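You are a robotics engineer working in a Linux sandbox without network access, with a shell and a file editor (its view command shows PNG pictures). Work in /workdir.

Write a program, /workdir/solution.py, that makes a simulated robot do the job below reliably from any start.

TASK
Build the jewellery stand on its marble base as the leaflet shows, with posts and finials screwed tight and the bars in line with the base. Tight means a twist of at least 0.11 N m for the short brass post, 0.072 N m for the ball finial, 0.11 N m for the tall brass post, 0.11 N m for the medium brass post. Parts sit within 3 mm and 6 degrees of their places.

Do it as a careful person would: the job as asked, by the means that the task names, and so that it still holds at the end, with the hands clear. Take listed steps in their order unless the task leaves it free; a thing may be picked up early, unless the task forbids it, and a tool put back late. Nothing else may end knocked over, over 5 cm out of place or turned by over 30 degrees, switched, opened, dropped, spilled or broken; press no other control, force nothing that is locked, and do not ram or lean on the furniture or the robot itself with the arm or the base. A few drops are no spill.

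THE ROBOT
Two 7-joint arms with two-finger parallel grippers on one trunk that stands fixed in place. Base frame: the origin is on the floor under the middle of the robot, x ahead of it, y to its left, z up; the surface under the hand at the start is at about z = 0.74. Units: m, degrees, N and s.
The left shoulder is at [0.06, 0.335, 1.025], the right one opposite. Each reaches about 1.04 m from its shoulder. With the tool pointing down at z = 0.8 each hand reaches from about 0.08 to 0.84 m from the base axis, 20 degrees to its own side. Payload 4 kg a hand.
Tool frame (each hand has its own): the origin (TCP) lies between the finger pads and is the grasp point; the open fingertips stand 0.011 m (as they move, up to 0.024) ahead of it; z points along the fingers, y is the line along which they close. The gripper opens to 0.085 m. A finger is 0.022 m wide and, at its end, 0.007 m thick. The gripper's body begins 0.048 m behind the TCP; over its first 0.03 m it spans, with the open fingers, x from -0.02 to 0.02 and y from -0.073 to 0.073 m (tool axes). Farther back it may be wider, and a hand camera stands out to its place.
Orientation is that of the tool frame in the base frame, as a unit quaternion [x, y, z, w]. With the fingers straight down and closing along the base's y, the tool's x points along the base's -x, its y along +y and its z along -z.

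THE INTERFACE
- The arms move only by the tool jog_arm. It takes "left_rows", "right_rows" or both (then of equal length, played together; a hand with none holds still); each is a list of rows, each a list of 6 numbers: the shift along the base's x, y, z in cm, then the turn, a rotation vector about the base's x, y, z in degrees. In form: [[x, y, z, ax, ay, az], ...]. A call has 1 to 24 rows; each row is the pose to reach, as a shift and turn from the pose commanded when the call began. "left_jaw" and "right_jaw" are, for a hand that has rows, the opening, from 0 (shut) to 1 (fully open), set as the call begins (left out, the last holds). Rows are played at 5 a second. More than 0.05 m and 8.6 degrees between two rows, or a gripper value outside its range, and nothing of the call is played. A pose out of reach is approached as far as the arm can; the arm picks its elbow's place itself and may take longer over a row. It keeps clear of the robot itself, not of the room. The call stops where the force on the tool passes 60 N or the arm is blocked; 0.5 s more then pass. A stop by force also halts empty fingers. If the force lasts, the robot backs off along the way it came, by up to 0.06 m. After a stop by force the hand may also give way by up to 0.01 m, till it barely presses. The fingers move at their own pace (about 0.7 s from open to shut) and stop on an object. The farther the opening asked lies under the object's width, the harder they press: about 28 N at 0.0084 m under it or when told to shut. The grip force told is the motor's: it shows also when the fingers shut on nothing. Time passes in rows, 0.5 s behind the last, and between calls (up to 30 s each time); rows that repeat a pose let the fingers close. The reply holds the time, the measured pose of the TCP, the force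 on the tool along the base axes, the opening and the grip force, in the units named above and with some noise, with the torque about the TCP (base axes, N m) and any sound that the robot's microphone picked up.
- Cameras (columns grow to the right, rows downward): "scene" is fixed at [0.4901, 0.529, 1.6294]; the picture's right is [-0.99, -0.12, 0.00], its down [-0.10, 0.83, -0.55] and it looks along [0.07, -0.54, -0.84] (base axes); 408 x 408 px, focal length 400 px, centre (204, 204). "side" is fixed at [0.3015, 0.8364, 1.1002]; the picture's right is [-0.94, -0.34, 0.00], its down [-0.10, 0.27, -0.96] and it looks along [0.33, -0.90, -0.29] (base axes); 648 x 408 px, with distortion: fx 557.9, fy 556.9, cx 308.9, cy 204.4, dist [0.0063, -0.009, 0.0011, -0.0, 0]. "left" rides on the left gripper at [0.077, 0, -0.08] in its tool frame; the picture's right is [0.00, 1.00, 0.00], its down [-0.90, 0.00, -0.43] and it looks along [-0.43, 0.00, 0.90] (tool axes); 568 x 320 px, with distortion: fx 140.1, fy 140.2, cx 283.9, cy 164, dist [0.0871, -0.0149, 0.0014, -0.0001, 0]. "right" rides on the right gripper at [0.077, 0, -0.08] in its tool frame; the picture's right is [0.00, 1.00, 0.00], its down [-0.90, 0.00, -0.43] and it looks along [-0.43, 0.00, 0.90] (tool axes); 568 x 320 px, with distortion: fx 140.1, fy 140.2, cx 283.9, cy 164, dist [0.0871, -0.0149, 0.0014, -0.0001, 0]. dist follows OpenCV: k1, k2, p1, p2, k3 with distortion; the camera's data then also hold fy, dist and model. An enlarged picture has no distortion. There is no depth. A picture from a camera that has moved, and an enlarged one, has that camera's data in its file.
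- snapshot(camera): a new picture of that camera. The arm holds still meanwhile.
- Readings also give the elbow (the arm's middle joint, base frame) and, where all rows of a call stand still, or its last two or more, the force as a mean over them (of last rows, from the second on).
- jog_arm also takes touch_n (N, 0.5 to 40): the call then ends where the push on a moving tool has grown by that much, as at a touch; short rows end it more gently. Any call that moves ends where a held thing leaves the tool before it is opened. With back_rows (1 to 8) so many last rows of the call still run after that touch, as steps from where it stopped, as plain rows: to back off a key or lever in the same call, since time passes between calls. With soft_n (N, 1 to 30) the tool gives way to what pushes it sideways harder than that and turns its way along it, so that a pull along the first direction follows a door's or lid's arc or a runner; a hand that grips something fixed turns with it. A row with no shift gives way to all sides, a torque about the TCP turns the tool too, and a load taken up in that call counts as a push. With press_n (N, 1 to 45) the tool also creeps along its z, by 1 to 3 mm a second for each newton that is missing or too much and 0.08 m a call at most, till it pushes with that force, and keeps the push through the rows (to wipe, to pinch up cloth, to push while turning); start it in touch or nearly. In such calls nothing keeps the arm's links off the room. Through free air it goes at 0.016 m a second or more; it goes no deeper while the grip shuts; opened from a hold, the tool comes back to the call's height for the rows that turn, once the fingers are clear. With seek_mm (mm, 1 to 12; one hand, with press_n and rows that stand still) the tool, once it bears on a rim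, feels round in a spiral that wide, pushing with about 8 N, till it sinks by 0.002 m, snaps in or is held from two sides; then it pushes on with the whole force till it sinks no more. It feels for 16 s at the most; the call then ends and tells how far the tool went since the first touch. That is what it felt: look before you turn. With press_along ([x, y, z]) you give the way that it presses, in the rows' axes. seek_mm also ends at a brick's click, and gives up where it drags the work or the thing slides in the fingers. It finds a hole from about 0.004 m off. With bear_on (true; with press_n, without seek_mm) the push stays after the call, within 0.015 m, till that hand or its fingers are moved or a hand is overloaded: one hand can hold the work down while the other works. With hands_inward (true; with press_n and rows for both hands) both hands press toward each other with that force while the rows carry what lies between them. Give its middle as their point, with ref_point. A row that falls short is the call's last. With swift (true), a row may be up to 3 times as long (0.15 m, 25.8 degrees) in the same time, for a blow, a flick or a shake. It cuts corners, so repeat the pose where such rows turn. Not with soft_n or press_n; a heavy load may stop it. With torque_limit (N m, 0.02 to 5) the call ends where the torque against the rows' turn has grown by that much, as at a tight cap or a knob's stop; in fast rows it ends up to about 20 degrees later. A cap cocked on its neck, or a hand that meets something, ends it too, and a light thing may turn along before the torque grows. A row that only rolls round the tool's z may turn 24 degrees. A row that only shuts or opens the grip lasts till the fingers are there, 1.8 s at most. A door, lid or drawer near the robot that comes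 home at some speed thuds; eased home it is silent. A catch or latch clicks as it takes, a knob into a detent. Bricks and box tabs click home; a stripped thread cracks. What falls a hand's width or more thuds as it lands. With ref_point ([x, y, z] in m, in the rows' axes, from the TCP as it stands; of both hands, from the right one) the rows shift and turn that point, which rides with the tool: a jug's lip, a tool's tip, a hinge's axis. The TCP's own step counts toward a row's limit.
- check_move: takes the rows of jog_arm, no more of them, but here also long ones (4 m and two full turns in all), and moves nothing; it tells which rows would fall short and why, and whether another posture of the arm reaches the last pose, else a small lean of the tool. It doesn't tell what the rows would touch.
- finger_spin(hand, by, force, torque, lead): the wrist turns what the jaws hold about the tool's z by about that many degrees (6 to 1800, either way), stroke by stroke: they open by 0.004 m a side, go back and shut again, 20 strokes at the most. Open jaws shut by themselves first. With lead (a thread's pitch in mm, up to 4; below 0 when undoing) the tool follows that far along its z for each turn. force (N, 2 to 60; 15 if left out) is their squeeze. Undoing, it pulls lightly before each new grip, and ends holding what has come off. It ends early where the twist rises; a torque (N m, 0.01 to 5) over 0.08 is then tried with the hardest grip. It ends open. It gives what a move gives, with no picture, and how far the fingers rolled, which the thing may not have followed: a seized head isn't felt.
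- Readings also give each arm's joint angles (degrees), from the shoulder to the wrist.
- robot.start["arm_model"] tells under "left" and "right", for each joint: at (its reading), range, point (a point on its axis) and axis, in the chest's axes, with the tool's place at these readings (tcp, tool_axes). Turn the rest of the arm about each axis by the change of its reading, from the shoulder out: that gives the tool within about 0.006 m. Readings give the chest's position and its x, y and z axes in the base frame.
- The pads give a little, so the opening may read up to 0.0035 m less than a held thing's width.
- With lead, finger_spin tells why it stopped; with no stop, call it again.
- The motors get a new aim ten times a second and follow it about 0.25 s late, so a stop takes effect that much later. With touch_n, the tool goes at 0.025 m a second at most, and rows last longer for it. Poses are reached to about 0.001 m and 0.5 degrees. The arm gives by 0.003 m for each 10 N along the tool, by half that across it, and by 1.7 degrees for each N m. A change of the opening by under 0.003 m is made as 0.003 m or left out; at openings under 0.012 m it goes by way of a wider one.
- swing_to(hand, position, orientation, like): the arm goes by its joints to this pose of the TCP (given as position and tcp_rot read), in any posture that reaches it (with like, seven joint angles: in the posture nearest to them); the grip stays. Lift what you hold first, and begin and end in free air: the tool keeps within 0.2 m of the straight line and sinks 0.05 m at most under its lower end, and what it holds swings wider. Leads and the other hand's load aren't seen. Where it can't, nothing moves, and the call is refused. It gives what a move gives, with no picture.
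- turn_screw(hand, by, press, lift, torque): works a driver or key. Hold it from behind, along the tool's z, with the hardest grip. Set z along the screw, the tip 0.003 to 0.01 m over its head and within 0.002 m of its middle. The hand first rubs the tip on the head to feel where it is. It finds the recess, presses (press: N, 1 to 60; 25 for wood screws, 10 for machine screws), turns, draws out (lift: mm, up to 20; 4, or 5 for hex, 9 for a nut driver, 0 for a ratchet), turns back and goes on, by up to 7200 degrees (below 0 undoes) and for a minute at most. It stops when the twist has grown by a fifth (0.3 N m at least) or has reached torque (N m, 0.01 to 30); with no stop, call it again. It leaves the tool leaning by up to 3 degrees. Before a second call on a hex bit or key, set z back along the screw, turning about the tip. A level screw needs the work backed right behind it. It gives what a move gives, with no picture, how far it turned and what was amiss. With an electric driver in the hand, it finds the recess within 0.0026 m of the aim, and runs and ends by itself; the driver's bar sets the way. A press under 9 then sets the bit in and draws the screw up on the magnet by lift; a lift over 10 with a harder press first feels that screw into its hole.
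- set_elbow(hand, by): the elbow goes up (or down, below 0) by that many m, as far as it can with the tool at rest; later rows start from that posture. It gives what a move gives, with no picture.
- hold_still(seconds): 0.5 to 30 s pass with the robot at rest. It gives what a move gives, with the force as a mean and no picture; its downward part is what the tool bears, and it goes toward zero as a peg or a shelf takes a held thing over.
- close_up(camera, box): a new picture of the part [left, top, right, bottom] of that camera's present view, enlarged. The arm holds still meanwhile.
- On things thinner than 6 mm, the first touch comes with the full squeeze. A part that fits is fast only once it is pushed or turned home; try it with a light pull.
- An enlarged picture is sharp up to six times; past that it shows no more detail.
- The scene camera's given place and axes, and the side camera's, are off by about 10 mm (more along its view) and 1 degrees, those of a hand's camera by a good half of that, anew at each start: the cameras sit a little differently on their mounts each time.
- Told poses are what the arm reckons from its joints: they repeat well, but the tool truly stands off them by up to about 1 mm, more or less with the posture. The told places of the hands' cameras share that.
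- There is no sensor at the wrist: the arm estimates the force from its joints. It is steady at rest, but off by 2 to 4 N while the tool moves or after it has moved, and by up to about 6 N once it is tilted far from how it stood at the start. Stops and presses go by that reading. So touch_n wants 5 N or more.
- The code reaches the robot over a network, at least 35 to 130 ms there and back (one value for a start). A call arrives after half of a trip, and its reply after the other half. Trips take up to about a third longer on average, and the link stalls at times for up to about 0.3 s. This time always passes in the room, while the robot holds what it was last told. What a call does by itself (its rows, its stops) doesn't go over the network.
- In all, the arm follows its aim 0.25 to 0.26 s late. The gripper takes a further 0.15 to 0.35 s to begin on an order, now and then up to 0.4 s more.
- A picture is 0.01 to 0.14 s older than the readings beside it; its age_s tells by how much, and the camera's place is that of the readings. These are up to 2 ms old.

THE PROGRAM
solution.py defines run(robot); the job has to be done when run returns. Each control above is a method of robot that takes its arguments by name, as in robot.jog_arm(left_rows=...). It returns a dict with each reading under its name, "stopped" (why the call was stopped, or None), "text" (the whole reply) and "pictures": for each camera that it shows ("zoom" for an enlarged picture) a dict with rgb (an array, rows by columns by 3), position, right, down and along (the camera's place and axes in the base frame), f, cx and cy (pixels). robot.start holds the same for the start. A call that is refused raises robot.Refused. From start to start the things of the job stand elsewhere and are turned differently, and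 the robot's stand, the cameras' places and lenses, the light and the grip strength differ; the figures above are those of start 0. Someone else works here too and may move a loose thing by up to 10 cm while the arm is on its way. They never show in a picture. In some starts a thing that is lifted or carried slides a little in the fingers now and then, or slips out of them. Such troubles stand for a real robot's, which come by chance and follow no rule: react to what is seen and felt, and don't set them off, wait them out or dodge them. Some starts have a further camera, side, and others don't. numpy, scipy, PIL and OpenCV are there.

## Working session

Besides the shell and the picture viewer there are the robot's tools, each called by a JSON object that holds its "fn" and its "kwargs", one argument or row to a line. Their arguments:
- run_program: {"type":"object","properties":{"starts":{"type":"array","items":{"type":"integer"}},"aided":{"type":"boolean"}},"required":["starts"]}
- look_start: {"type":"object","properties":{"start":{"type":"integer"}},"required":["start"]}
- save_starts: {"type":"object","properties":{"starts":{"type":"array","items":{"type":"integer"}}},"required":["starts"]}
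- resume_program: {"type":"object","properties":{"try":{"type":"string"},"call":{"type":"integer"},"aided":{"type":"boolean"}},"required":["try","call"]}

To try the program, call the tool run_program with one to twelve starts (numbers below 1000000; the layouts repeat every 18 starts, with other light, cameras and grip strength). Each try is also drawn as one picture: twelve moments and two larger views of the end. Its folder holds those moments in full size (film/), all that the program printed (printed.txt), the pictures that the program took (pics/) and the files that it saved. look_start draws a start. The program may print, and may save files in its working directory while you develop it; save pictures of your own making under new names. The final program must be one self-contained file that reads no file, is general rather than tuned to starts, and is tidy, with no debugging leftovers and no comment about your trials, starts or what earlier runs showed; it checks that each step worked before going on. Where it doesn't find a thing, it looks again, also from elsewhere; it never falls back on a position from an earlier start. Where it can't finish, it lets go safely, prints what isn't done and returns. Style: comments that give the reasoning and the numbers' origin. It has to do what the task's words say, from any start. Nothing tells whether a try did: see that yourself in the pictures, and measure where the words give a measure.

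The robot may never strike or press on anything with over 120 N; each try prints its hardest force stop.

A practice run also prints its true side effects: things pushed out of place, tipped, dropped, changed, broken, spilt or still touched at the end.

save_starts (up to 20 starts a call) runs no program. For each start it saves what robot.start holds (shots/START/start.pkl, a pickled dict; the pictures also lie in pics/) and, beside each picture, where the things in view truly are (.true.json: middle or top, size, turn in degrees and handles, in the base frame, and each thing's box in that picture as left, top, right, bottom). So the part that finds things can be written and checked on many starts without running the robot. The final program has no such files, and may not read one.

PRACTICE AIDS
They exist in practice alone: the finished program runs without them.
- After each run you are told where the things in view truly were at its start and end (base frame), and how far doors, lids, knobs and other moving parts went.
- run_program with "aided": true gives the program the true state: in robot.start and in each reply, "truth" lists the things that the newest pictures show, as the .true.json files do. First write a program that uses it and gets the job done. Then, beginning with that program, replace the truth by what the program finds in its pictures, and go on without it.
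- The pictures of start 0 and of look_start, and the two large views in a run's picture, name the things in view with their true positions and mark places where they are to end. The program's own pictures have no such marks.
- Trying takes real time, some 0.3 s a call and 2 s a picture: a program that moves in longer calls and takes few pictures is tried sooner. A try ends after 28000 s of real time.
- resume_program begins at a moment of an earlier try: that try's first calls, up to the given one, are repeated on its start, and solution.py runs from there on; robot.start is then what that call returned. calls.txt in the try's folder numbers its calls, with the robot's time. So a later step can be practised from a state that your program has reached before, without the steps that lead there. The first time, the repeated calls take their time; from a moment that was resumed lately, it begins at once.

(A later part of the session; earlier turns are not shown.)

```bash
cd /workdir && cat src/p4_job.py
```

```text
# ---------------------------------------------------------------------------------------------
# Gripping
# ---------------------------------------------------------------------------------------------

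PLAY = 10 * MM  # the fingers open by this much more than a part's width
FIRST_TURN = 45  # degrees by which a thread is started before the part is let go


def upright_tilt(axis):
    """The hand's tilt that stands a held part's axis, given in the tool's frame, upright."""
    return np.degrees(np.arctan2(axis[0], -axis[2]))


def hovering(pose, thing, width):
    """The pose, raised till the fingertips are well above the thing."""
    return raised(pose, max(thing.top + 0.017 - (hand_boxes(width)[0] @ frames(pose)[2]).min() - pose[2], 0.02))


class Grip:
    """A way to hold a part: the hand's tilt, its yaw against the axis of a part that lies, and its shift along a bar."""

    def __init__(self, part, tilt=0, flip=0, shift=0):
        def drop(tilt):
            """How far the pad's lowest corner, 11 mm from its middle line, is below the point of contact."""
            return self.bite * np.cos(np.radians(tilt)) + 11 * MM * abs(np.sin(np.radians(tilt)))

        self.part, self.tilt, self.flip, self.shift, shape = part, tilt, flip, shift, part.shape
        self.bite, self.last_tilt, self.slack = shape.bite, tilt, 0
        if not part.upright:
            self.bite -= max(drop(tilt) + 1.5 * MM - shape.width / 2, 0) / np.cos(np.radians(tilt))
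            needed = upright_tilt(part.turn[:, 2] @ turned("ZY", [self.yaws()[0], tilt]) @ DOWN)
            # A squat part rights itself from a few degrees, which spares the hand as much of its tilt.
            self.slack = np.sign(needed) * np.clip(abs(needed) - 40, 0, min(10, 20 * shape.width / shape.height))
            self.last_tilt = needed - self.slack
        self.height = max(shape.waist, shape.tips + drop(self.last_tilt))
        self.contact = UP * (fingertip(shape.width) - self.bite) + shift * turned("y", -tilt)[:, 0]

    def yaws(self):
        if not self.part.upright:
            return azimuth(self.part.turn[:, 2]) + self.flip + np.array([-360, 0, 360])
        return yaws_for(self.part)

    def picking(self, yaws):
        return holding(self.part.placed(UP * self.height), yaws, self.tilt, self.contact)

    def placing(self, seat, yaws):
        return holding(seat.placed(UP * self.height), yaws, self.last_tilt, self.contact)


def grips_for(part):
    """The grips to consider, best first, each with what it costs in clearance: 0.2 mm for a degree or a mm of shift."""
    if not part.upright:
        grips = [Grip(part, tilt, flip) for tilt, flip in product(range(-42, 63, 4), (0, 180))]
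        return [(0, grip) for grip in grips if grip.bite > 3.5 * MM and abs(grip.last_tilt) < 85]
    shifts_along = np.array([0, -10, 10, -20, 20] if part.shape is BAR else [0]) * MM
    return sorted(((0.2 * (abs(tilt) * MM + abs(shift)), Grip(part, tilt, shift=shift))
                   for tilt, shift in product(range(-30, 31, 6), shifts_along)), key=lambda pair: pair[0])


def yaws_for(thing):
    """The yaws with which an upright thing can be held: a bar across its width, a round thing any way."""
    return wrapped(thing.yaw, 180) + np.arange(-90, 451, 180) if thing.shape is BAR else np.arange(-90, 451, 15)


def room_for(hand, poses, room, width, exact=0.026):
    """For each pose, the clearance on the way down to it; below zero where the arm cannot keep its attitude over the last stretch."""
    gaps = np.full(len(poses), -1.0)
    within = np.minimum(hand.reach(poses), hand.reach(raised(poses, exact))) > 4 * MM
    if within.any():
        gaps[within] = np.min([room.clearance(hand.eased(raised(poses[within], lift)), width) for lift in (0, 0.02, 0.045)], 0)
    return gaps


# ---------------------------------------------------------------------------------------------
# The job
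# ---------------------------------------------------------------------------------------------

class Job:
    def __init__(self, robot):
        self.robot, self.hands = robot, [Hand(robot, side) for side in ("left", "right")]
        self.collars, self.bars, self.finials = (
            [Thing(name, shape, colour) for _ in STUDS]
            for name, shape, colour in (("collar", COLLAR, "brass"), ("bar", BAR, "walnut"), ("finial", FINIAL, "brass")))
        self.posts = [Thing(f"{size} post", shape, "brass") for size, shape in POSTS.items()]
        self.cones = [Thing(f"{colour} cone", CONE, colour) for colour in ("pink", "teal", "cream")]  # as the leaflet shows
        self.pot, self.lid = Thing("pot", POT, "pink"), Thing("lid", LID, "pink")
        self.parts = [*self.collars, *self.posts, *self.bars, *self.finials, *self.cones, self.pot, self.lid]
        self.studs, self.pegs = ([Thing(name, shape, "brass") for _ in STUDS] for name, shape in (("stud", STUD), ("peg", PEG)))
        self.ring, self.marble = Thing("ring", RING, "brass"), Thing("marble", MARBLE, "white")
        self.fixtures, self.mounted, self.held, self.calibrated = [], [], None, False

    def things(self, *but):
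        """What is known to stand in the room."""
        known = [self.marble, *self.fixtures, *self.studs, *self.pegs, self.ring, *self.parts]
        return [thing for thing in known if thing.foot is not None and thing not in (self.held, *but)]

    def travel(self, hand, goal):
        """Takes a hand to a pose, once the other one has made way."""
        room = Room(self.things())
        for other in self.hands:
            if other is not hand and not other.is_at(other.parking, 0.01):
                other.travel(other.parking, room)
        hand.travel(goal, room)

    # --- Looking

    def overview(self, again):
        """Views of the table from above the tallest post, in two rows; looking again, from other places too."""
        rows = [(0.63, 12, 0.72), (0.5, 20, 0.62)] + [(0.42, 0, 0.46)] * again  # the hand's x and tilt, and the x looked at
        views = []
        for hand in self.hands:
            sides = np.array([0.45, 0.27, 0.09]) + 0.05 * again * np.array([2, 1, -1])
            for index, (x, tilt, aim) in enumerate(rows):
                for y in hand.sign * sides[::-1 if index % 2 else 1]:
                    self.travel(hand, np.array([x, y, 1.0, 180, tilt, 0]))
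                    views.append(hand.view([aim, y, TABLE], 1.8))
        return views

    def calibrate(self, hand):
        """Finds how the hand's camera sits, from views of the marble with the wrist at all of its turns."""
        aim = self.marble.foot + 0.05 * unit((hand.shoulder - self.marble.foot) * [1, 1, 0])
        views = []
        for twist, height, tilt in zip(range(45, 316, 45), (20, 18, 24, 20, 24, 18, 22), (-15, 0, 0, 20, 0, 0, 0)):
            sight = np.array([-0.3, 0, 1]) * height / 100  # a line of sight that passes the fingers
            self.travel(hand, holding(aim, azimuth(aim - hand.shoulder) + twist, tilt, hand.mount_place + sight))
            views.append(hand.view(aim, 3))
        if not calibrate(hand.camera, views, self.marble):
            raise Trouble(f"the {hand.side} camera's views of the marble do not agree")
        return views

    def move_marble(self, found):
        """Takes the marble's new place, and moves what it bears along with it."""
        turn = found.turn @ self.marble.turn.T
        for part in self.mounted:
            part.foot, part.turn = found.foot + turn @ (part.foot - self.marble.foot), turn @ part.turn
        self.marble.foot, self.marble.turn = found.foot, found.turn
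        for pin, place in zip([*self.studs, *self.pegs, self.ring], [*STUDS, *PEGS, RING_PLACE]):
            pin.foot = found.placed(place)

    def place_marble(self, views):
        """Finds the marble. Its outline is good to 8 mm and 3 degrees; the close views that calibrate show its pins."""
        found = find_marble(views)
        if not found:
            raise Trouble("the marble base is not to be seen")
        if not self.calibrated or length(found.foot - self.marble.foot) > 8 * MM or abs(found.yaw - self.marble.yaw) > 3:
            self.move_marble(found)
        if not self.calibrated:
            close = [view for hand in self.hands[::-1] for view in self.calibrate(hand)]
            for view in views:
                view.correct(view.camera.offset)
            found = find_marble(views) or found
            pins = Thing("pins", PINS, "brass", found.foot, found.turn)
            fit(pins, close, shifts([4 * MM, 0, 0], [0, 4 * MM, 0]) + turns(0.03 * UP), reaches=(7, 4, 2, 1))
            self.move_marble(pins)
            self.calibrated = True

    def place_parts(self, views):
        """Finds the loose parts. Of like parts, each is taken to be the one nearest to where it last was."""
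        lost = [part for part in self.parts if part not in self.mounted]
        found = find_parts(views, lost, [*self.studs, *self.pegs, self.ring, *self.mounted])
        # The kit lies in order: brass from left to right, and the bars from near to far.
        found.sort(key=lambda thing: thing.foot[0] if thing.shape is BAR else -thing.foot[1])
        pairs = [(part, thing) for part, thing in product(lost, found) if (part.shape, part.colour) == (thing.shape, thing.colour)]
        for part, thing in sorted(pairs, key=lambda pair: 1 if pair[0].foot is None else length(pair[0].foot - pair[1].foot)):
            if part in lost and thing in found:
                part.foot, part.turn = thing.foot, thing.turn
                lost.remove(part)
                found.remove(thing)
        if lost:
            raise Trouble("not to be seen: " + ", ".join(part.name for part in lost))

    def survey(self):
        """Finds everything anew; what is missed is looked for again from other places."""
        views = []
        for again in (False, True):
            views += self.overview(again)
            try:
                self.place_marble(views)
                self.fixtures = find_fixtures(views, self.marble)
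                return self.place_parts(views)
            except Trouble:
                if again:
                    raise

    def look_at(self, hand, thing, near, *but):
        """Refines a thing's place from two close views near a pose, where the arm has the error that it will work with."""
        views = []
        for pose in hand.lookouts(thing, near, Room(self.things())):
            self.travel(hand, pose)
            views.append(hand.view(thing.placed(thing.shape.cloud)))
        freedom = shifts([4 * MM, 0, 0], [0, 4 * MM, 0], 1.5 * MM * UP)
        if thing.shape is BAR or not thing.upright:
            freedom += turns(0.2 * UP)
        seen = thing.copy()
        confirmed, shown = fit(seen, views, freedom, self.things(thing, self.marble, *but))
        if (confirmed < 0.4 * shown).any() or confirmed.sum() < 30:
            raise Trouble(f"the {thing.name} is not where it was expected")
        thing.foot, thing.turn = seen.foot, seen.turn

    def look_at_load(self, hand):
        """Where the load seems to be in the tool's frame. Flat pads let it slide and pivot only in their plane."""
        seen = hand.carried()
        view = hand.view(seen.placed(seen.shape.cloud), past_load=False)
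        x, y, z = hand.axes.T
        confirmed, shown = fit(seen, [view], shifts(2 * MM * x, 0.5 * MM * y, 2 * MM * z) + turns(0.05 * y), self.things(self.marble))
        return (seen.foot - hand.pose[:3]) @ hand.axes, hand.axes.T @ seen.turn

    # --- Handling

    def plan(self, part, seat):
        """The hand, the grip, and the yaws at the part and at its seat that leave the most room."""
        rooms = [Room(self.things(part), floor) for floor in (min(part.bottom, MARBLE_TOP), min(seat.foot[2], MARBLE_TOP))]
        width, best = part.shape.width + PLAY, (-np.inf,)
        for (cost, grip), hand in product(grips_for(part), self.hands):
            cost += 2 * MM * (hand.sign * (part.foot - self.marble.foot)[1] < 0)  # the hand from the other side
            if best[0] >= ROOMY - cost:
                continue
            here, there = grip.yaws(), yaws_for(seat)
            picking = room_for(hand, grip.picking(here), rooms[0], width)
            placing = room_for(hand, grip.placing(seat, there), rooms[1], width) if picking.max() > TIGHT else 0 * there
            if part.shape.thread:
                placing = np.min([np.roll(placing, shift) for shift in range(FIRST_TURN // 15 + 1)], 0)
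            gaps = np.minimum(picking[:, None], placing)
            turning = np.abs(here[:, None] - there) + np.abs(here[:, None] - hand.pose[3]) / 2
            worth = np.where(gaps > TIGHT, gaps + 0.1 * (picking[:, None] + placing - 2 * ROOMY) - cost - turning * 0.005 * MM, -np.inf)
            pick, place = np.unravel_index(worth.argmax(), worth.shape)
            best = max(best, (worth.max(), hand, grip, here[pick], there[place]), key=lambda plan: plan[0])
        return best[1:]

    def fetch(self, part, seat):
        """Picks a part up so that it can be set down at the seat; returns the hand, the grip and the yaw for that."""
        width = part.shape.width + PLAY
        for _ in range(3):
            plan, before = self.plan(part, seat), part.copy()
            if not plan:
                raise Trouble(f"no hand can take the {part.name} to its place")
            hand, grip, yaw, last_yaw = plan
            hand.open_to(width)
            self.look_at(hand, part, hovering(grip.picking(yaw), part, width))
            if length(part.foot - before.foot) < 6 * MM:
                break
        pose = grip.picking(min(grip.yaws(), key=lambda each: abs(each - yaw)))
        self.travel(hand, hovering(pose, part, width))
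        hand.go(raised(pose, 4 * MM), touch_n=TOUCH)
        hand.go(pose)
        hand.open_to(0)
        if not hand.grips(part.shape):
            raise Trouble(f"the fingers did not meet the {part.name}")
        self.held = part
        hand.take(part)
        # The fingers have drawn the part to their middle.
        hand.load.foot = hand.load.foot - [0, hand.load.placed(UP * grip.height)[1], 0]
        hand.first_seen = self.look_at_load(hand)
        hand.go(raised(pose, 0.03), 0.015)
        return hand, grip, last_yaw

    def lower(self, hand, seat, yaw, slack=0):
        """The pose that has the load at a seat."""
        return holding(seat.foot, yaw, upright_tilt(hand.load.turn[:, 2]) - slack, hand.load.foot)

    def let_go(self, hand):
        """Opens the fingers and lifts them clear of the part."""
        part, left = self.held, hand.carried()
        part.foot, part.turn = left.foot, turned("z", left.yaw)
        self.held = hand.load = None
        hand.open_to(part.shape.width + PLAY)
        hand.go(hovering(hand.pose, part, hand.width), 0.02)

    def set_down(self, hand, spot, yaw, slack=0):
        """Stands the load on a level place."""
        pose, part = self.lower(hand, spot, yaw, slack), self.held
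        self.travel(hand, raised(pose, 0.03))
        hand.move(raised(pose, -3 * MM), touch_n=TOUCH)
        self.let_go(hand)
        part.foot = spot.foot

    def free_spots(self, part):
        """Places on the table before the marble, where both hands reach, the freest first."""
        points = grid(self.marble.foot * [1, 1, 0] + [-0.14, 0, TABLE], (0.02, 0.15), 0.02).reshape(-1, 3)
        free = np.min([thing.gap(points + 5 * MM * UP) for thing in self.things(part)], 0).clip(max=0.08)
        order = np.argsort(0.1 * length(points - part.foot) - free)
        return [Thing(part.name, part.shape, part.colour, points[index], self.marble.turn) for index in order if free[index] > 0.04]

    def set_aside(self, part):
        """Stands a part on a free spot, from where it can be gripped anew."""
        spot = next((spot for spot in self.free_spots(part)[::6] if self.plan(part, spot)), None)
        if not spot:
            raise Trouble(f"no hand can take the {part.name} from where it is")
        hand, grip, yaw = self.fetch(part, spot)
        self.set_down(hand, spot, yaw, grip.slack)

    def thread_holds(self, hand, seat, yaw):
        """Starts the load's thread and tries it with a light pull."""
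        start = hand.carried()
        hand.jog(hand.rows(self.lower(hand, start, yaw - np.linspace(0, FIRST_TURN, 7)[1:])))
        level = hand.pose.copy()
        hand.move(raised(level, 4 * MM), touch_n=TOUCH)
        holds = hand.pose[2] - level[2] < 2 * MM
        if holds:
            hand.move(level)
        return holds

    def insert(self, hand, onto, rise, yaw):
        """Lowers the load onto a pin or into a ring, by sight and then by feel. Returns whether it belongs there."""
        part, caught = self.held, self.held.shape.thread * MM
        for attempt in range(4):
            seat = self.seat(part, onto, rise)
            entry = max(thing.top for thing in self.things(self.marble) if length((thing.foot - seat.foot)[:2]) < 0.01) - seat.foot[2]
            self.look_at(hand, onto, raised(self.lower(hand, seat, yaw), entry + 0.015), *self.posts)
            seat = self.seat(part, onto, rise)
            self.travel(hand, raised(self.lower(hand, seat, yaw), entry + 0.015))
            self.look_at_load(hand)
            hand.go(raised(self.lower(hand, seat, yaw), entry + 5 * MM))
            for _ in range(2):
                stopped = hand.move(raised(self.lower(hand, seat, yaw), caught - 3.5 * MM), touch_n=TOUCH)
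                short = hand.carried().foot[2] - seat.foot[2] - caught
                if short < 2 * MM or not stopped:
                    break
            if short > 2 * MM and attempt:
                hand.jog([[0] * 6] * 3, press_n=10, seek_mm=5, press_along=[0, 0, -1])
                short = hand.carried().foot[2] - seat.foot[2] - caught
            if short < 2 * MM and (not caught or short > -2 * MM and self.thread_holds(hand, seat, yaw)):
                return True
            hand.go(raised(hand.pose, entry + 0.015 - caught - short), 0.02)
            if short < -2 * MM:
                return False
        raise Trouble(f"the {part.name} does not go onto the {onto.name}")

    def seat(self, part, onto, rise):
        """The part as it is to sit on another thing."""
        return Thing(part.name, part.shape, part.colour, onto.foot + UP * rise, self.marble.turn)

    def sits(self, part, onto, rise):
        """Whether the part, as last seen, is within 2 mm of its seat, or of where its thread starts."""
        off = part.foot - self.seat(part, onto, rise).foot
        return part.upright and length(off[:2]) < 2 * MM and -2 * MM < off[2] < (2 + part.shape.thread) * MM

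    def mount(self, part, onto, rise=0):
        """Brings a part to its seat. Returns False, with the part back where it was, if its thread does not take there."""
        if not part.upright or not self.plan(part, self.seat(part, onto, rise)):
            self.set_aside(part)
        hand, _, yaw = self.fetch(part, self.seat(part, onto, rise))
        home, first_yaw = part.copy(), hand.pose[3]
        if not self.insert(hand, onto, rise, yaw):
            self.set_down(hand, home, first_yaw)
            return False
        self.let_go(hand)
        self.look_at(hand, part, hand.pose)
        if not self.sits(part, onto, rise):
            raise Trouble(f"the {part.name} does not sit on the {onto.name}")
        self.mounted.append(part)
        return True

    # --- Screwing

    def stroke_for(self, part, seat):
        """The hand that can turn a part down to its seat by the longest strokes, and the yaws between which it can."""
        room, yaws, found = Room(self.things(part), MARBLE_TOP), np.arange(-90, 451, 5), []
        for hand in self.hands:
            # A ball can be turned with the hand leaning by 3 degrees, which adds 15 mm of reach; a post cannot.
            poses = Grip(seat).picking(yaws)
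            gain = 15 * MM * (part.shape is FINIAL)
            free = (hand.reach(raised(poses, part.shape.thread * MM)) > 3 * MM - gain) & (hand.reach(hand.eased(poses)) > 0)
            for lift in (0, 0.02, 0.045):
                free[free] = room.clearance(hand.eased(raised(poses, lift))[free], part.shape.width + PLAY) > 6 * MM
            for arc in ndimage.find_objects(ndimage.label(free)[0]):
                ends = yaws[arc][[-1, 0]]
                found.append((ends[0] - ends[1] + 30 * (not hand.is_at(hand.parking, 0.01)), hand, *ends))
        if not found or max(found, key=lambda arc: arc[0])[0] < 90:
            raise Trouble(f"no hand has room to turn the {part.name}")
        return max(found, key=lambda arc: arc[0])[1:]

    def straddle(self, hand, part, yaw):
        """Sets the open fingers round a mounted part, on its axis."""
        width, grip = part.shape.width + PLAY, Grip(part)
        hand.open_to(width)
        self.look_at(hand, part, hovering(grip.picking(yaw), part, width))
        pose = grip.picking(yaw)
        self.travel(hand, hovering(pose, part, width))
        hand.go(raised(pose, 4 * MM), touch_n=TOUCH)
        hand.go(pose)
        return pose

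    def is_tight(self, hand, torques, **options):
        """Twists what the fingers straddle; true once it resists with one of these torques."""
        start = hand.pose.copy()
        for torque in torques:
            stopped = hand.read(self.robot.finger_spin(hand=hand.side, by=40, lead=1.0, torque=torque, **options))
            hand.go(start)
            if stopped and "torque asked" in stopped:
                return True
        return False

    def screw(self, part, seat, torques, **options):
        """Turns a part down its thread in strokes, as far as it is still above its seat, and proves it tight."""
        hand, first, last = self.stroke_for(part, seat)
        pose = self.straddle(hand, part, first)
        degrees = 360 * part.shape.thread
        for _ in range(4):
            strokes = int(np.ceil(degrees / (first - last)))
            for _ in range(strokes):
                hand.open_to(0)
                if not hand.grips(part.shape):
                    raise Trouble(f"the fingers did not meet the {part.name}")
                sink = min(degrees / strokes / 360 * MM, max(pose[2] - Grip(seat).picking(first)[2], 0))
                hand.roll(-degrees / strokes, sink)
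                hand.open_to(part.shape.width + PLAY)
                hand.roll(max(first - hand.pose[3] - 8, 1))
                pose = raised(pose, -sink)
                hand.go(pose)
            if self.is_tight(hand, torques, **options):
                part.foot = np.r_[part.foot[:2], seat.foot[2]]
                return hand.go(hovering(pose, part, hand.width), 0.02)
            degrees = 270
        raise Trouble(f"the {part.name} does not come tight")

    def skew(self, bar):
        return wrapped(bar.yaw - self.marble.yaw, 180)

    def square(self, bar, lead):
        """Pinches a bar beside its finial, so that the pads turn it in line with the marble, or ahead of that by a lead."""
        width, room, found = 0.07, Room(self.things(bar), MARBLE_TOP), []
        aim = Thing(bar.name, BAR, bar.colour, bar.foot, turned("z", self.marble.yaw + lead))
        for hand, side, tilt in product(self.hands, (-1, 1), (0, -8, 8, -16, 16)):
            poses = Grip(aim, tilt, shift=side * 26 * MM).picking(yaws_for(aim))
            found += [(gap - 3 * MM * hand.is_at(hand.parking, 0.01) - 0.2 * MM * abs(tilt), hand, pose)
                      for gap, pose in zip(room_for(hand, poses, room, width), poses) if gap > TIGHT]
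        if not found:
            raise Trouble("no hand has room to turn the bar")
        _, hand, pose = max(found, key=lambda way: way[0])
        hand.open_to(width)
        self.travel(hand, raised(pose, 0.06))
        hand.go(pose, touch_n=TOUCH)
        hand.open_to(BAR.width - 2 * MM)
        hand.open_to(BAR.width + PLAY)
        bar.turn = aim.turn
        hand.go(raised(pose, 0.06), 0.02)

    # --- The leaflet's steps

    def fit_post(self, post, collar):
        if post not in self.mounted and not self.mount(post, collar, COLLAR.height):
            raise Trouble(f"the thread of the {post.name} does not take")
        # 0.11 N m is asked for; on the smooth shaft the pads slip at about 0.15.
        self.screw(post, self.seat(post, collar, COLLAR.height), (0.135, 0.118))

    def fit_bar(self, bar, post):
        self.mount(bar, post, post.shape.height - BAR.high[2] - MM)

    def fit_finial(self, index):
        bar, post = self.bars[index], self.posts[index]
        end = Thing("post's end", SPIGOT_END, "brass", post.foot + UP * (post.shape.height - SPIGOT_END.height))
        # A finial whose thread does not take on this post is put back, and the next one is tried.
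        for other in range(index, len(self.finials)):
            self.finials[index], self.finials[other] = self.finials[other], self.finials[index]
            if self.finials[index] in self.mounted or self.mount(self.finials[index], end):
                break
        else:
            raise Trouble(f"no finial's thread takes on the {post.name}")
        finial = self.finials[index]
        # 0.072 N m is asked for; on the ball the pads slip at about 0.2.
        self.screw(finial, self.seat(finial, end, 0), (0.15, 0.1), force=60)
        lead = 0
        for _ in range(5):
            hand = next(hand for hand in self.hands if not hand.is_at(hand.parking, 0.01))
            self.look_at_bar(hand, bar)
            if abs(self.skew(bar)) < 3:
                return
            self.square(bar, lead)
            hand, first, _ = self.stroke_for(finial, finial)
            pose = self.straddle(hand, finial, first)
            if not self.is_tight(hand, (0.15, 0.15, 0.1), force=60):
                raise Trouble(f"the finial on the {post.name} does not come tight")
            hand.go(hovering(pose, finial, hand.width), 0.02)
        raise Trouble(f"the bar on the {post.name} does not stay in line")

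    def look_at_bar(self, hand, bar):
        """Finds how far a mounted bar has been turned on its post."""
        views = []
        for pose in hand.lookouts(bar, hand.pose, Room(self.things())):
            self.travel(hand, pose)
            views.append(hand.view(bar.placed(lathe((55, 0), (55, 20)))))
        fits = []
        for yaw in range(-80, 90, 16):
            seen = Thing(bar.name, BAR, bar.colour, bar.foot, turned("z", self.marble.yaw + yaw))
            confirmed, shown = fit(seen, views, shifts([MM, 0, 0], [0, MM, 0], MM * UP) + turns(0.2 * UP), self.things(bar, self.marble))
            fits.append((confirmed.sum() / max(shown.sum(), 1), seen.turn))
        share, bar.turn = max(fits, key=lambda each: each[0])
        if share < 0.4:
            raise Trouble("the bar is not to be seen on its post")

    def stand_up(self):
        """Parts that lie are stood up first, while no post is in the way of a slanting hand."""
        for part in self.parts:
            if not part.upright:
                self.set_aside(part)

    def steps(self):
        sides = ("left", "middle", "right")
        yield "standing up the parts that lie", self.stand_up
        for side, collar, stud in zip(sides, self.collars, self.studs):
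            yield f"the {side} collar", partial(self.mount, collar, stud)
        # A lower post goes first, so that the hand's camera can sweep over it.
        for post, collar in sorted(zip(self.posts, self.collars), key=lambda pair: pair[0].shape.height):
            yield f"the {post.name}, tight", partial(self.fit_post, post, collar)
        for side, bar, post in zip(sides, self.bars, self.posts):
            yield f"the {side} bar", partial(self.fit_bar, bar, post)
        for index in np.argsort([post.shape.height for post in self.posts]):
            yield f"the {sides[index]} finial, tight and with its bar in line", partial(self.fit_finial, index)
        for cone, peg in zip(self.cones, self.pegs):
            yield f"the {cone.name}", partial(self.mount, cone, peg)
        yield "the pot", partial(self.mount, self.pot, self.ring)
        yield "the lid", partial(self.mount, self.lid, self.pot, POT.height - 6 * MM)

    def free_hands(self):
        """After a trouble: stands a load on a free spot, opens the fingers and lifts them."""
        for hand in self.hands:
            if hand.load:
                yaw = hand.pose[3]
                hand.move(raised(hand.pose, 0.01), touch_n=TOUCH)
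                self.set_down(hand, self.free_spots(hand.carried())[0], yaw)
            elif not hand.is_at(hand.parking, 0.01):
                if hand.width < 0.08:
                    hand.open_to(hand.width + PLAY)
                hand.move(raised(hand.pose, 0.04), 0.02)
        self.held = None

    def do(self, step):
        """Does a step; after a trouble it frees the hands, finds everything anew and tries again."""
        for tries_left in range(4, -1, -1):
            try:
                return step()
            except Trouble as trouble:
                if not tries_left:
                    raise
                print(f"{trouble}; looking again")
                self.free_hands()
                self.survey()

    def park(self):
        for hand in self.hands:
            self.travel(hand, hand.parking)


def run(robot):
    job = Job(robot)
    steps = [("finding the parts", None), *job.steps()]
    try:
        job.survey()
        steps.pop(0)
        while steps:
            job.do(steps[0][1])
            steps.pop(0)
        job.park()
        print("The stand is built.")
    except (Trouble, robot.Refused) as trouble:
        print(f"Stopped: {trouble}. Not done: {'; '.join(name for name, _ in steps)}.")
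        job.free_hands()
        job.park()
```

```bash
cd /workdir && cat src/p2_vision.py
```

```text
# ---------------------------------------------------------------------------------------------
# Seeing
# ---------------------------------------------------------------------------------------------

# Typical tones of the materials (see tones), taken against the white of the marble.
PALETTE = {
    "brass": [(1.15, 0.32, -1.0), (0.7, 0.22, -1.0), (0.35, 0.14, -1.6), (0.6, 0.2, 0.0)],
    "walnut": [(0.6, -0.04, -0.9)],
    "pink": [(0.3, -0.28, -0.6), (0.15, -0.16, 0.1)],
    "teal": [(-1.05, 0.5, -1.1), (-0.65, 0.33, -1.1)],
    "cream": [(0.27, 0.06, -0.3), (0.2, 0.05, 0.2)],
    "table": [(-0.03, 0.12, -0.3), (-0.03, 0.12, -1.0)],
    "white": [(0.0, 0.0, 0.0), (0.03, 0.0, -0.7)],
    "dark": [(-0.05, -0.02, -1.35)],
    "blue": [(-0.58, -0.09, -0.9)],
}
TONE_WEIGHTS = np.float32([1, 2.5, 0.2])  # the green axis spreads least, brightness goes with the light


def tones(rgb):
    """Red against blue, green against both, and brightness, as logarithms: shade barely moves the first two."""
    red, green, blue = np.moveaxis(np.log(cv2.GaussianBlur(rgb.astype(np.float32), (0, 0), 0.8) + 8), 2, 0)
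    return np.dstack([red - blue, green - (red + blue) / 2, (red + green + blue) / 3])


class Camera:
    """What calibrate() learns of a hand's camera."""

    def __init__(self):
        self.offset = np.zeros(7)  # shift and turn on its mount, in its own axes; the arm's error in height
        self.white = np.float32([0, 0, 5.3])  # the marble's tones


class View:
    """An enlarged picture; blinds are the convex pieces of the hand that are in it."""

    def __init__(self, camera, picture, blinds=()):
        self.camera, self.rgb, self.blinds = camera, picture["rgb"], blinds
        self.told_place = np.array(picture["position"])
        told_axes = np.array([picture["right"], picture["down"], picture["along"]]).T
        self.told_axes = Rotation.from_matrix(told_axes).as_matrix()
        self.focal = picture["f"]
        self.centre = np.array([picture["cx"], picture["cy"]]) - 0.5  # OpenCV counts from a pixel's middle
        self.correct(camera.offset)

    def correct(self, offset):
        self.place = self.told_place + self.told_axes @ offset[:3] + UP * offset[6]
        self.axes = self.told_axes @ Rotation.from_rotvec(offset[3:6]).as_matrix()

    def tones(self):
        return tones(self.rgb) - self.camera.white

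    def materials(self):
        """For each material, the picture of where it shows."""
        seen = self.tones()
        far = np.array([np.min([length((seen - np.float32(tone)) * TONE_WEIGHTS) for tone in typical], 0)
                        for typical in PALETTE.values()])
        return {name: np.float32(far.argmin(0) == index) for index, name in enumerate(PALETTE)}

    def pixels(self, points):
        local = (points - self.place) @ self.axes
        return local[..., :2] / np.maximum(local[..., 2:], 5 * MM) * self.focal + self.centre

    def on_level(self, pixels, height):
        rays = (pixels - self.centre) / self.focal @ self.axes[:, :2].T + self.axes[:, 2]
        return self.place + rays * (height - self.place[2]) / rays[..., 2:]

    def sample(self, image, points):
        """The image laid out on a level grid of points."""
        rows, columns = np.array(points.shape[:2]) - 1
        corners = np.array([[0, 0], [columns, 0], [0, rows], [columns, rows]])
        local = (points[corners[:, 1], corners[:, 0]] - self.place) @ self.axes
        steps = np.array([(local[1] - local[0]) / columns, (local[2] - local[0]) / rows, local[0]]).T
        lens = np.array([[self.focal, 0, self.centre[0]], [0, self.focal, self.centre[1]], [0, 0, 1]])
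        flat = cv2.warpPerspective(image, lens @ steps, (columns + 1, rows + 1),
                                   flags=cv2.INTER_LINEAR | cv2.WARP_INVERSE_MAP)
        flat[(points - self.place) @ self.axes[:, 2] < 0] = 0
        return flat

    def cover(self, hulls):
        """The picture of where convex pieces show."""
        mask = np.zeros(self.rgb.shape[:2], np.uint8)
        for hull in hulls:
            cv2.fillConvexPoly(mask, cv2.convexHull(self.pixels(hull).round().astype(np.int32)), 1)
        return mask

    def hidden(self, hulls=()):
        """The picture of what the hand and other pieces hide, with a margin."""
        return cv2.dilate(self.cover([*self.blinds, *hulls]), np.ones((7, 7), np.uint8))


def shares(views, images, points):
    """The mean over the views of their images, on a level grid; the last channel tells where there is a view."""
    total = sum(view.sample(image, points) for view, image in zip(views, images))
    return total / np.maximum(total[..., -1:], 0.9)


def with_seen(view, layers):
    """Layers of a view stacked with the mask of what it sees, for shares()."""
    return np.dstack([*layers, np.ones(view.rgb.shape[:2])]).astype(np.float32) * (1 - view.hidden())[..., None]


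def best_rectangle(inside, outside, points, half):
    """The middle and turn of the rectangle that best holds one map and is ringed by another, and its score (0 to 2)."""
    step = points[1, 0, 0] - points[0, 0, 0]
    kernel = grid((0, 0, 0), [step * np.ceil((np.hypot(*half) + 0.015) / step)] * 2, step)
    found = []
    for yaw in range(-40, 41):
        beyond = (np.abs(kernel @ turned("z", yaw))[..., :2] - half).max(-1)
        bands = [(beyond <= 0) & (beyond > -0.03), (beyond > 0) & (beyond < 0.015)]
        score = sum(cv2.filter2D(image, -1, band / band.sum(), borderType=cv2.BORDER_CONSTANT)
                    for image, band in zip((inside, outside), bands))
        best = np.unravel_index(score.argmax(), score.shape)
        found.append((points[best], turned("z", yaw), score[best]))
    return max(found, key=lambda rectangle: rectangle[2])


def find_marble(views):
    """The marble is the pale, colourless rectangle; the table's own tone stands in for a white balance."""
    images = []
    for view in views:
        seen = view.tones()
        table = np.median(seen[(seen[..., 1] > 0.05) & (seen[..., 2] > -1)], 0)
        redder, greener, brighter = np.moveaxis(seen - table, 2, 0)
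        images.append(with_seen(view, [(np.abs(redder) < 0.25) & (greener < -0.07) & (brighter > -0.4)]))
    points = grid((0.6, 0, MARBLE_TOP), (0.3, 0.45), 2 * MM)
    pale = shares(views, images, points)[..., 0]
    foot, turn, score = best_rectangle(pale, 1 - pale, points, MARBLE.high[:2])
    return Thing("marble", MARBLE, "white", foot, turn) if score > 1.35 else None


def find_fixtures(views, marble):
    """The trays and the leaflet, which the hands have to keep clear of."""
    names = ["blue", "dark", "white", "table"]
    images = [with_seen(view, [materials[name] for name in names])
              for view in views for materials in [view.materials()]]
    points = grid((0.66, 0, TABLE + 5 * MM), (0.34, 0.65), 2 * MM)
    blue, dark, white, table, seen = np.moveaxis(shares(views, images, points), 2, 0)
    found = []
    for name, share in (("blue", blue), ("dark", dark)):
        middle, turn, score = best_rectangle(share, table, points, TRAYS[name].high[:2])
        if score > 1.1:
            found.append(Thing("tray", TRAYS[name], name, np.r_[middle[:2], TABLE], turn))
    # Of the leaflet, which stands behind the rest, the front edge and the ends show against the table.
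    behind = (points[..., 0] > marble.foot[0] + 0.1) * seen
    for tray in found:
        behind *= (np.abs((points - tray.foot) @ tray.turn)[..., :2] > tray.shape.high[:2] + 5 * MM).any(-1)
    middle, turn, score = best_rectangle((1 - table) * behind, table * behind, points, (0.03, LEAFLET.high[1]))
    if score > 0.9:
        found.append(Thing("leaflet", LEAFLET, "white", np.r_[(middle - 0.03 * turn[:, 0])[:2], TABLE], turn))
        fit(found[-1], views, shifts([10 * MM, 0, 0], [0, 10 * MM, 0]) + turns(0.05 * UP), found[:-1], (15, 8, 4, 2))
    return found


def match_veins(views, marble, step, reach):
    """Rows of (view, other view, pixel in one, pixel in the other) that show the same bit of the marble's veins."""
    half = 16
    local = grid((0, 0, 0), (0.09, 0.155), step)
    points = marble.placed(local)
    maps = []
    for view in views:
        top = view.sample(view.tones() + 9, points) - 9
        usable = (np.abs(local[..., :2]) < MARBLE.high[:2] - 4 * MM).all(-1) & (top[..., 2] > -1.1)
        usable &= np.abs(top[..., :2]).max(-1) < 0.3  # the brass pins stand off the plane
        veins = cv2.GaussianBlur(top[..., 2], (0, 0), 1.2) - cv2.GaussianBlur(top[..., 2], (0, 0), 6)
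        maps.append((veins, ndimage.minimum_filter(usable, 2 * half + 3, mode="constant")))
    matches = []
    for a, (veins, usable) in enumerate(maps):
        corners = cv2.goodFeaturesToTrack(veins, 25, 0.05, half, mask=usable.astype(np.uint8), blockSize=15)
        corners = [] if corners is None else corners[:, 0, ::-1].astype(int)
        for (row, column), (b, (other, also_usable)) in product(corners, enumerate(maps)):
            patch = veins[row - half:row + half + 1, column - half:column + half + 1]
            top, left = max(row - half - reach, 0), max(column - half - reach, 0)
            window = other[top:row + half + reach + 1, left:column + half + reach + 1]
            score = cv2.matchTemplate(window, patch, cv2.TM_CCOEFF_NORMED)
            i, j = np.unravel_index(score.argmax(), score.shape)
            there = (top + i + half, left + j + half)
            peaked = score[i, j] > 0.8 and 0 < i < score.shape[0] - 1 and 0 < j < score.shape[1] - 1
            if a != b and peaked and also_usable[there]:
                finer = [(p - r) / (2 * (p + r - 2 * q)) for p, q, r in (score[i - 1:i + 2, j], score[i, j - 1:j + 2])]
                point = points[there] + marble.turn[:, :2] @ finer * step
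                matches.append((a, b, *views[a].pixels(points[row, column]), *views[b].pixels(point)))
    return np.array(matches)


def calibrate(camera, views, marble):
    """Sets the camera's offset so that views from all round agree on the veins; returns whether they then do."""
    def apart(offset):
        gaps = np.zeros((len(matches), 3))
        for index, view in enumerate(views):
            view.correct(offset)
            first, second = matches[:, 0] == index, matches[:, 1] == index
            gaps[first] += view.on_level(matches[first, 2:4], MARBLE_TOP)
            gaps[second] -= view.on_level(matches[second, 4:6], MARBLE_TOP)
        return np.r_[gaps[:, :2].ravel(), offset[6]] / MM

    for step, reach in ((0.8 * MM, 30), (0.4 * MM, 8), (0.4 * MM, 4)):
        matches = match_veins(views, marble, step, reach)
        if len(matches) < 30:
            return False
        camera.offset = least_squares(apart, camera.offset, loss="soft_l1", f_scale=0.3, x_scale=MM).x
    points = grid(marble.foot, (0.05, 0.11), 2 * MM)
    seen = np.vstack([view.sample(tones(view.rgb), points) for view in views])
    camera.white = np.median(seen[seen[..., 2] > 4.2], 0)
    return np.median(np.abs(apart(camera.offset))) < 0.6


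def outline(view, thing, hidden):
    """Points on the thing's outline that the view shows, with the outline's outward normals in the picture."""
    points, normals = [], []
    for piece in map(thing.placed, thing.shape.pieces):
        pixels = view.pixels(piece)
        ring = cv2.convexHull(pixels.astype(np.float32), returnPoints=False)[:, 0]
        ring = np.r_[ring, ring[0]]
        sides = np.diff(pixels[ring], axis=0)
        way = np.r_[0, np.cumsum(length(sides))]
        at = np.arange(0.5, way[-1], max(2.5, way[-1] / 200))
        points.append(np.array([np.interp(at, way, values) for values in piece[ring].T]).T)
        normals.append(unit(sides[np.searchsorted(way, at) - 1, ::-1] * [1, -1]))
    points, normals = np.vstack(points), np.vstack(normals)
    blocked = np.pad((hidden | view.cover(thing.hulls()))[3:-3, 3:-3], 3, constant_values=1)
    column, row = np.clip(view.pixels(points) + 2.5 * normals, 0, np.array(blocked.shape[::-1]) - 1).round().astype(int).T
    shown = blocked[row, column] == 0
    return points[shown], normals[shown]


def find_edges(seen, pixels, normals, colour, reach):
    """How far out along each normal the colour gives way to what lies beyond it; NaN where it does not.

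    seen holds the tones and the plain colours of the picture.
    """
    if not len(pixels):
        return np.zeros(0)
    steps = np.arange(-2 * reach - 8, 2 * reach + 9) / 2
    lines = (pixels[:, None] + normals[:, None] * steps[:, None]).astype(np.float32)
    profile, plain = (cv2.remap(image, lines[..., 0], lines[..., 1], cv2.INTER_CUBIC, borderMode=cv2.BORDER_REPLICATE)
                      for image in seen)
    profile = profile[..., :2] * TONE_WEIGHTS[:2]
    beyond = profile[:, -4:].mean(1, keepdims=True)
    toward = np.float32(PALETTE[colour][0][:2]) * TONE_WEIGHTS[:2] - beyond
    contrast = length(toward) + 1e-6
    # Part of the contrast counts in full: brass mirrors what is round it and so is dull at its sides.
    inside = np.clip(((profile - beyond) * toward).sum(-1) / contrast / np.minimum(0.8 * contrast, 0.45), 0, 1)
    rise = ndimage.correlate1d(inside, np.r_[1:7, 0, -6:0] / 21, axis=1, mode="nearest")
    rough = steps[(rise * np.exp(-0.25 * (steps / reach) ** 2)).argmax(1)]
    # Blur carries a bright colour outward, so the edge itself is the steepest step close by.
    slope = length(ndimage.correlate1d(plain, [1, 1, 0, -1, -1], axis=1, mode="nearest"))
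    fine = steps[(slope * np.exp(-((steps + 0.5 - rough[:, None]) / 3) ** 2)).argmax(1)]
    return np.where((rise.max(1) > 0.3) & (contrast[:, 0] > 0.15), fine, np.nan)


def shifts(*ways):
    return [np.r_[way, 0, 0, 0] for way in ways]


def turns(*ways):
    return [np.r_[0, 0, 0, way] for way in ways]


def fit(thing, views, freedom, others=(), reaches=(5, 3, 1.5, 1)):
    """Moves the thing till its outline lies on the edges in the views.

    freedom lists the ways in which it may move (shifts, and turns about its middle), each as large
    as its likely error; reaches are the search widths of the rounds, in mm.
    Returns for each view how many points of the outline it confirms, and how many it shows.
    """
    def moved(amounts):
        change = amounts @ freedom
        turn = Rotation.from_rotvec(change[3:]).as_matrix() @ start.turn
        return start.middle + change[:3] - turn @ thing.shape.middle, turn

    def misfit(amounts):
        thing.foot, thing.turn = moved(amounts)
        return np.concatenate([(view.pixels(thing.placed(local)) * normals).sum(1) - edges
                               for view, (local, normals, edges) in zip(views, sightings)] + [amounts / 2])

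    start, freedom, amounts = thing.copy(), np.array(freedom), np.zeros(len(freedom))
    seen, hidden, scales = [], [], []
    for view in views:
        far = length(thing.middle - view.place)
        # No edge is to be expected behind a nearer thing, or before one of the same colour.
        masks = [hull for other in others if length(other.middle - view.place) < far or other.colour == thing.colour
                 for hull in other.hulls()]
        seen.append((view.tones(), np.float32(view.rgb)))
        hidden.append(view.hidden(masks))
        scales.append(view.focal * MM / max((thing.middle - view.place) @ view.axes[:, 2], 0.05))
    for reach in reaches:
        sightings, shown = [], []
        for view, image, mask, scale in zip(views, seen, hidden, scales):
            points, normals = outline(view, thing, mask)
            pixels = view.pixels(points)
            out = find_edges(image, pixels, normals, thing.colour, 2 + round(reach * scale))
            found = np.isfinite(out)
            sightings.append((((points - thing.foot) @ thing.turn)[found], normals[found],
                              ((pixels * normals).sum(1) + out)[found]))
            shown.append(len(points))
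        amounts = least_squares(misfit, amounts, loss="cauchy", f_scale=max(1, reach * max(scales) / 4)).x
        errors = misfit(amounts)
    errors = np.split(np.abs(errors), np.cumsum([len(edges) for _, _, edges in sightings]))
    return np.array([(error < 1.2 + 0.3 * scale).sum() for error, scale in zip(errors, scales)]), np.array(shown)


def fit_at_rest(thing, views, others=(), reaches=(5, 3, 1.5, 1)):
    """Fits a loose thing, then sets it on the level nearest to that fit. Returns as fit() does."""
    freedom = shifts([5 * MM, 0, 0], [0, 5 * MM, 0])
    if thing.shape is BAR or not thing.upright:
        freedom += turns(0.2 * UP)
    fit(thing, views, freedom + shifts(4 * MM * UP), others, reaches)
    drops = thing.bottom - LEVELS[[0, 1, 2, 3] if thing.shape is BAR else [0, 1, 3]]
    thing.foot = thing.foot - UP * drops[np.abs(drops).argmin()]
    return fit(thing, views, freedom, others, (2, 1, 1))


def guesses(part):
    """The ways in which a part can rest, each with points inside it and in a shell round it, from its middle."""
    shape = part.shape
    step = 3 * MM
    points = np.stack(np.meshgrid(*(np.arange(-n, n + 1) * step for n in
                                    ((shape.high - shape.low) / 2 / step + 3).astype(int))), -1).reshape(-1, 3)
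    gap = shape.gap(points + shape.middle, len(shape.pieces))
    choose = np.random.default_rng(0).permutation
    for tilt in (0, *shape.lying):
        for yaw in range(0, 360, 15) if tilt else range(-90, 90, 10) if shape is BAR else [0]:
            turn = turned("ZY", [yaw, tilt])
            height = -((shape.cloud - shape.middle) @ turn[2]).min()
            beside = (gap > 3 * MM) & (gap < 7 * MM) & (points @ turn[2] > 2 * MM - height)
            yield turn, height, choose(points[gap < -MM])[:150] @ turn.T, choose(points[beside])[:250] @ turn.T


def find_parts(views, parts, others):
    """Things like these parts that show in the views, best first, leaving out what the others account for.

    Each point in space gets the share of the views that show a colour there; a part is where its
    own space is full of its colour and the shell round it is not.
    """
    step, level_step = 2 * MM, 4 * MM
    colours = sorted({part.colour for part in parts})
    points = grid((0.62, 0, TABLE), (0.3, 0.65), step)
    materials = [view.materials() for view in views]
    spaces = {}
    for colour in colours:
        images = [with_seen(view, [shown[colour]]) for view, shown in zip(views, materials)]
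        tallest = max(part.shape.height for part in parts if part.colour == colour)
        spaces[colour] = np.dstack([shares(views, images, points + UP * height)[..., 0]
                                    for height in np.arange(0, tallest + 0.035, level_step)])
    offers = []
    for part in {(part.shape, part.colour): part for part in parts}.values():
        space = spaces[part.colour]
        last = np.array(space.shape) - 1
        cells = np.argwhere(space.max(2) > 0.5)
        for (turn, height, inside, shell), floor in product(guesses(part), LEVELS[[1, 3]]):
            middle = floor + height - TABLE
            kept = cells[space[cells[:, 0], cells[:, 1], round(middle / level_step)] > 0.1]
            means = []
            for offsets in (inside, shell):
                steps = ((offsets + UP * middle) / [step, step, level_step]).round().astype(int)
                x, y = (np.clip(kept[:, axis, None] + steps[:, axis], 0, last[axis]) for axis in (0, 1))
                means.append(space[x, y, np.clip(steps[:, 2], 0, last[2])].mean(1))
            scores = (means[0] - means[1]) * (1 if turn[2, 2] > 0.9 else 0.8)  # of its many turns one always fits by chance
            offers += [(score, part, points[tuple(cell)] + UP * middle, turn)
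                       for score, cell in zip(scores[scores > 0.2], kept[scores > 0.2])]
    offers.sort(key=lambda offer: -offer[0])
    middles = np.array([offer[2] for offer in offers]).reshape(-1, 3)
    free = np.ones(len(offers), bool)
    for other in others:
        free &= other.gap(middles) > 4 * MM
    found = []
    for index, (_, part, middle, turn) in enumerate(offers):
        alike = [sum(each.shape is part.shape and each.colour == part.colour for each in group) for group in (found, parts)]
        if not free[index] or alike[0] == alike[1]:
            continue
        thing = Thing(part.name, part.shape, part.colour, middle - turn @ part.shape.middle, turn)
        confirmed, shown = fit_at_rest(thing, views, [*others, *found])
        if confirmed.sum() > 0.4 * shown.sum():
            found.append(thing)
            free &= thing.gap(middles) > 6 * MM
        else:
            free &= (length(middles - middle) > 0.015) | np.array([offer[1] is not part for offer in offers])
    return found
```

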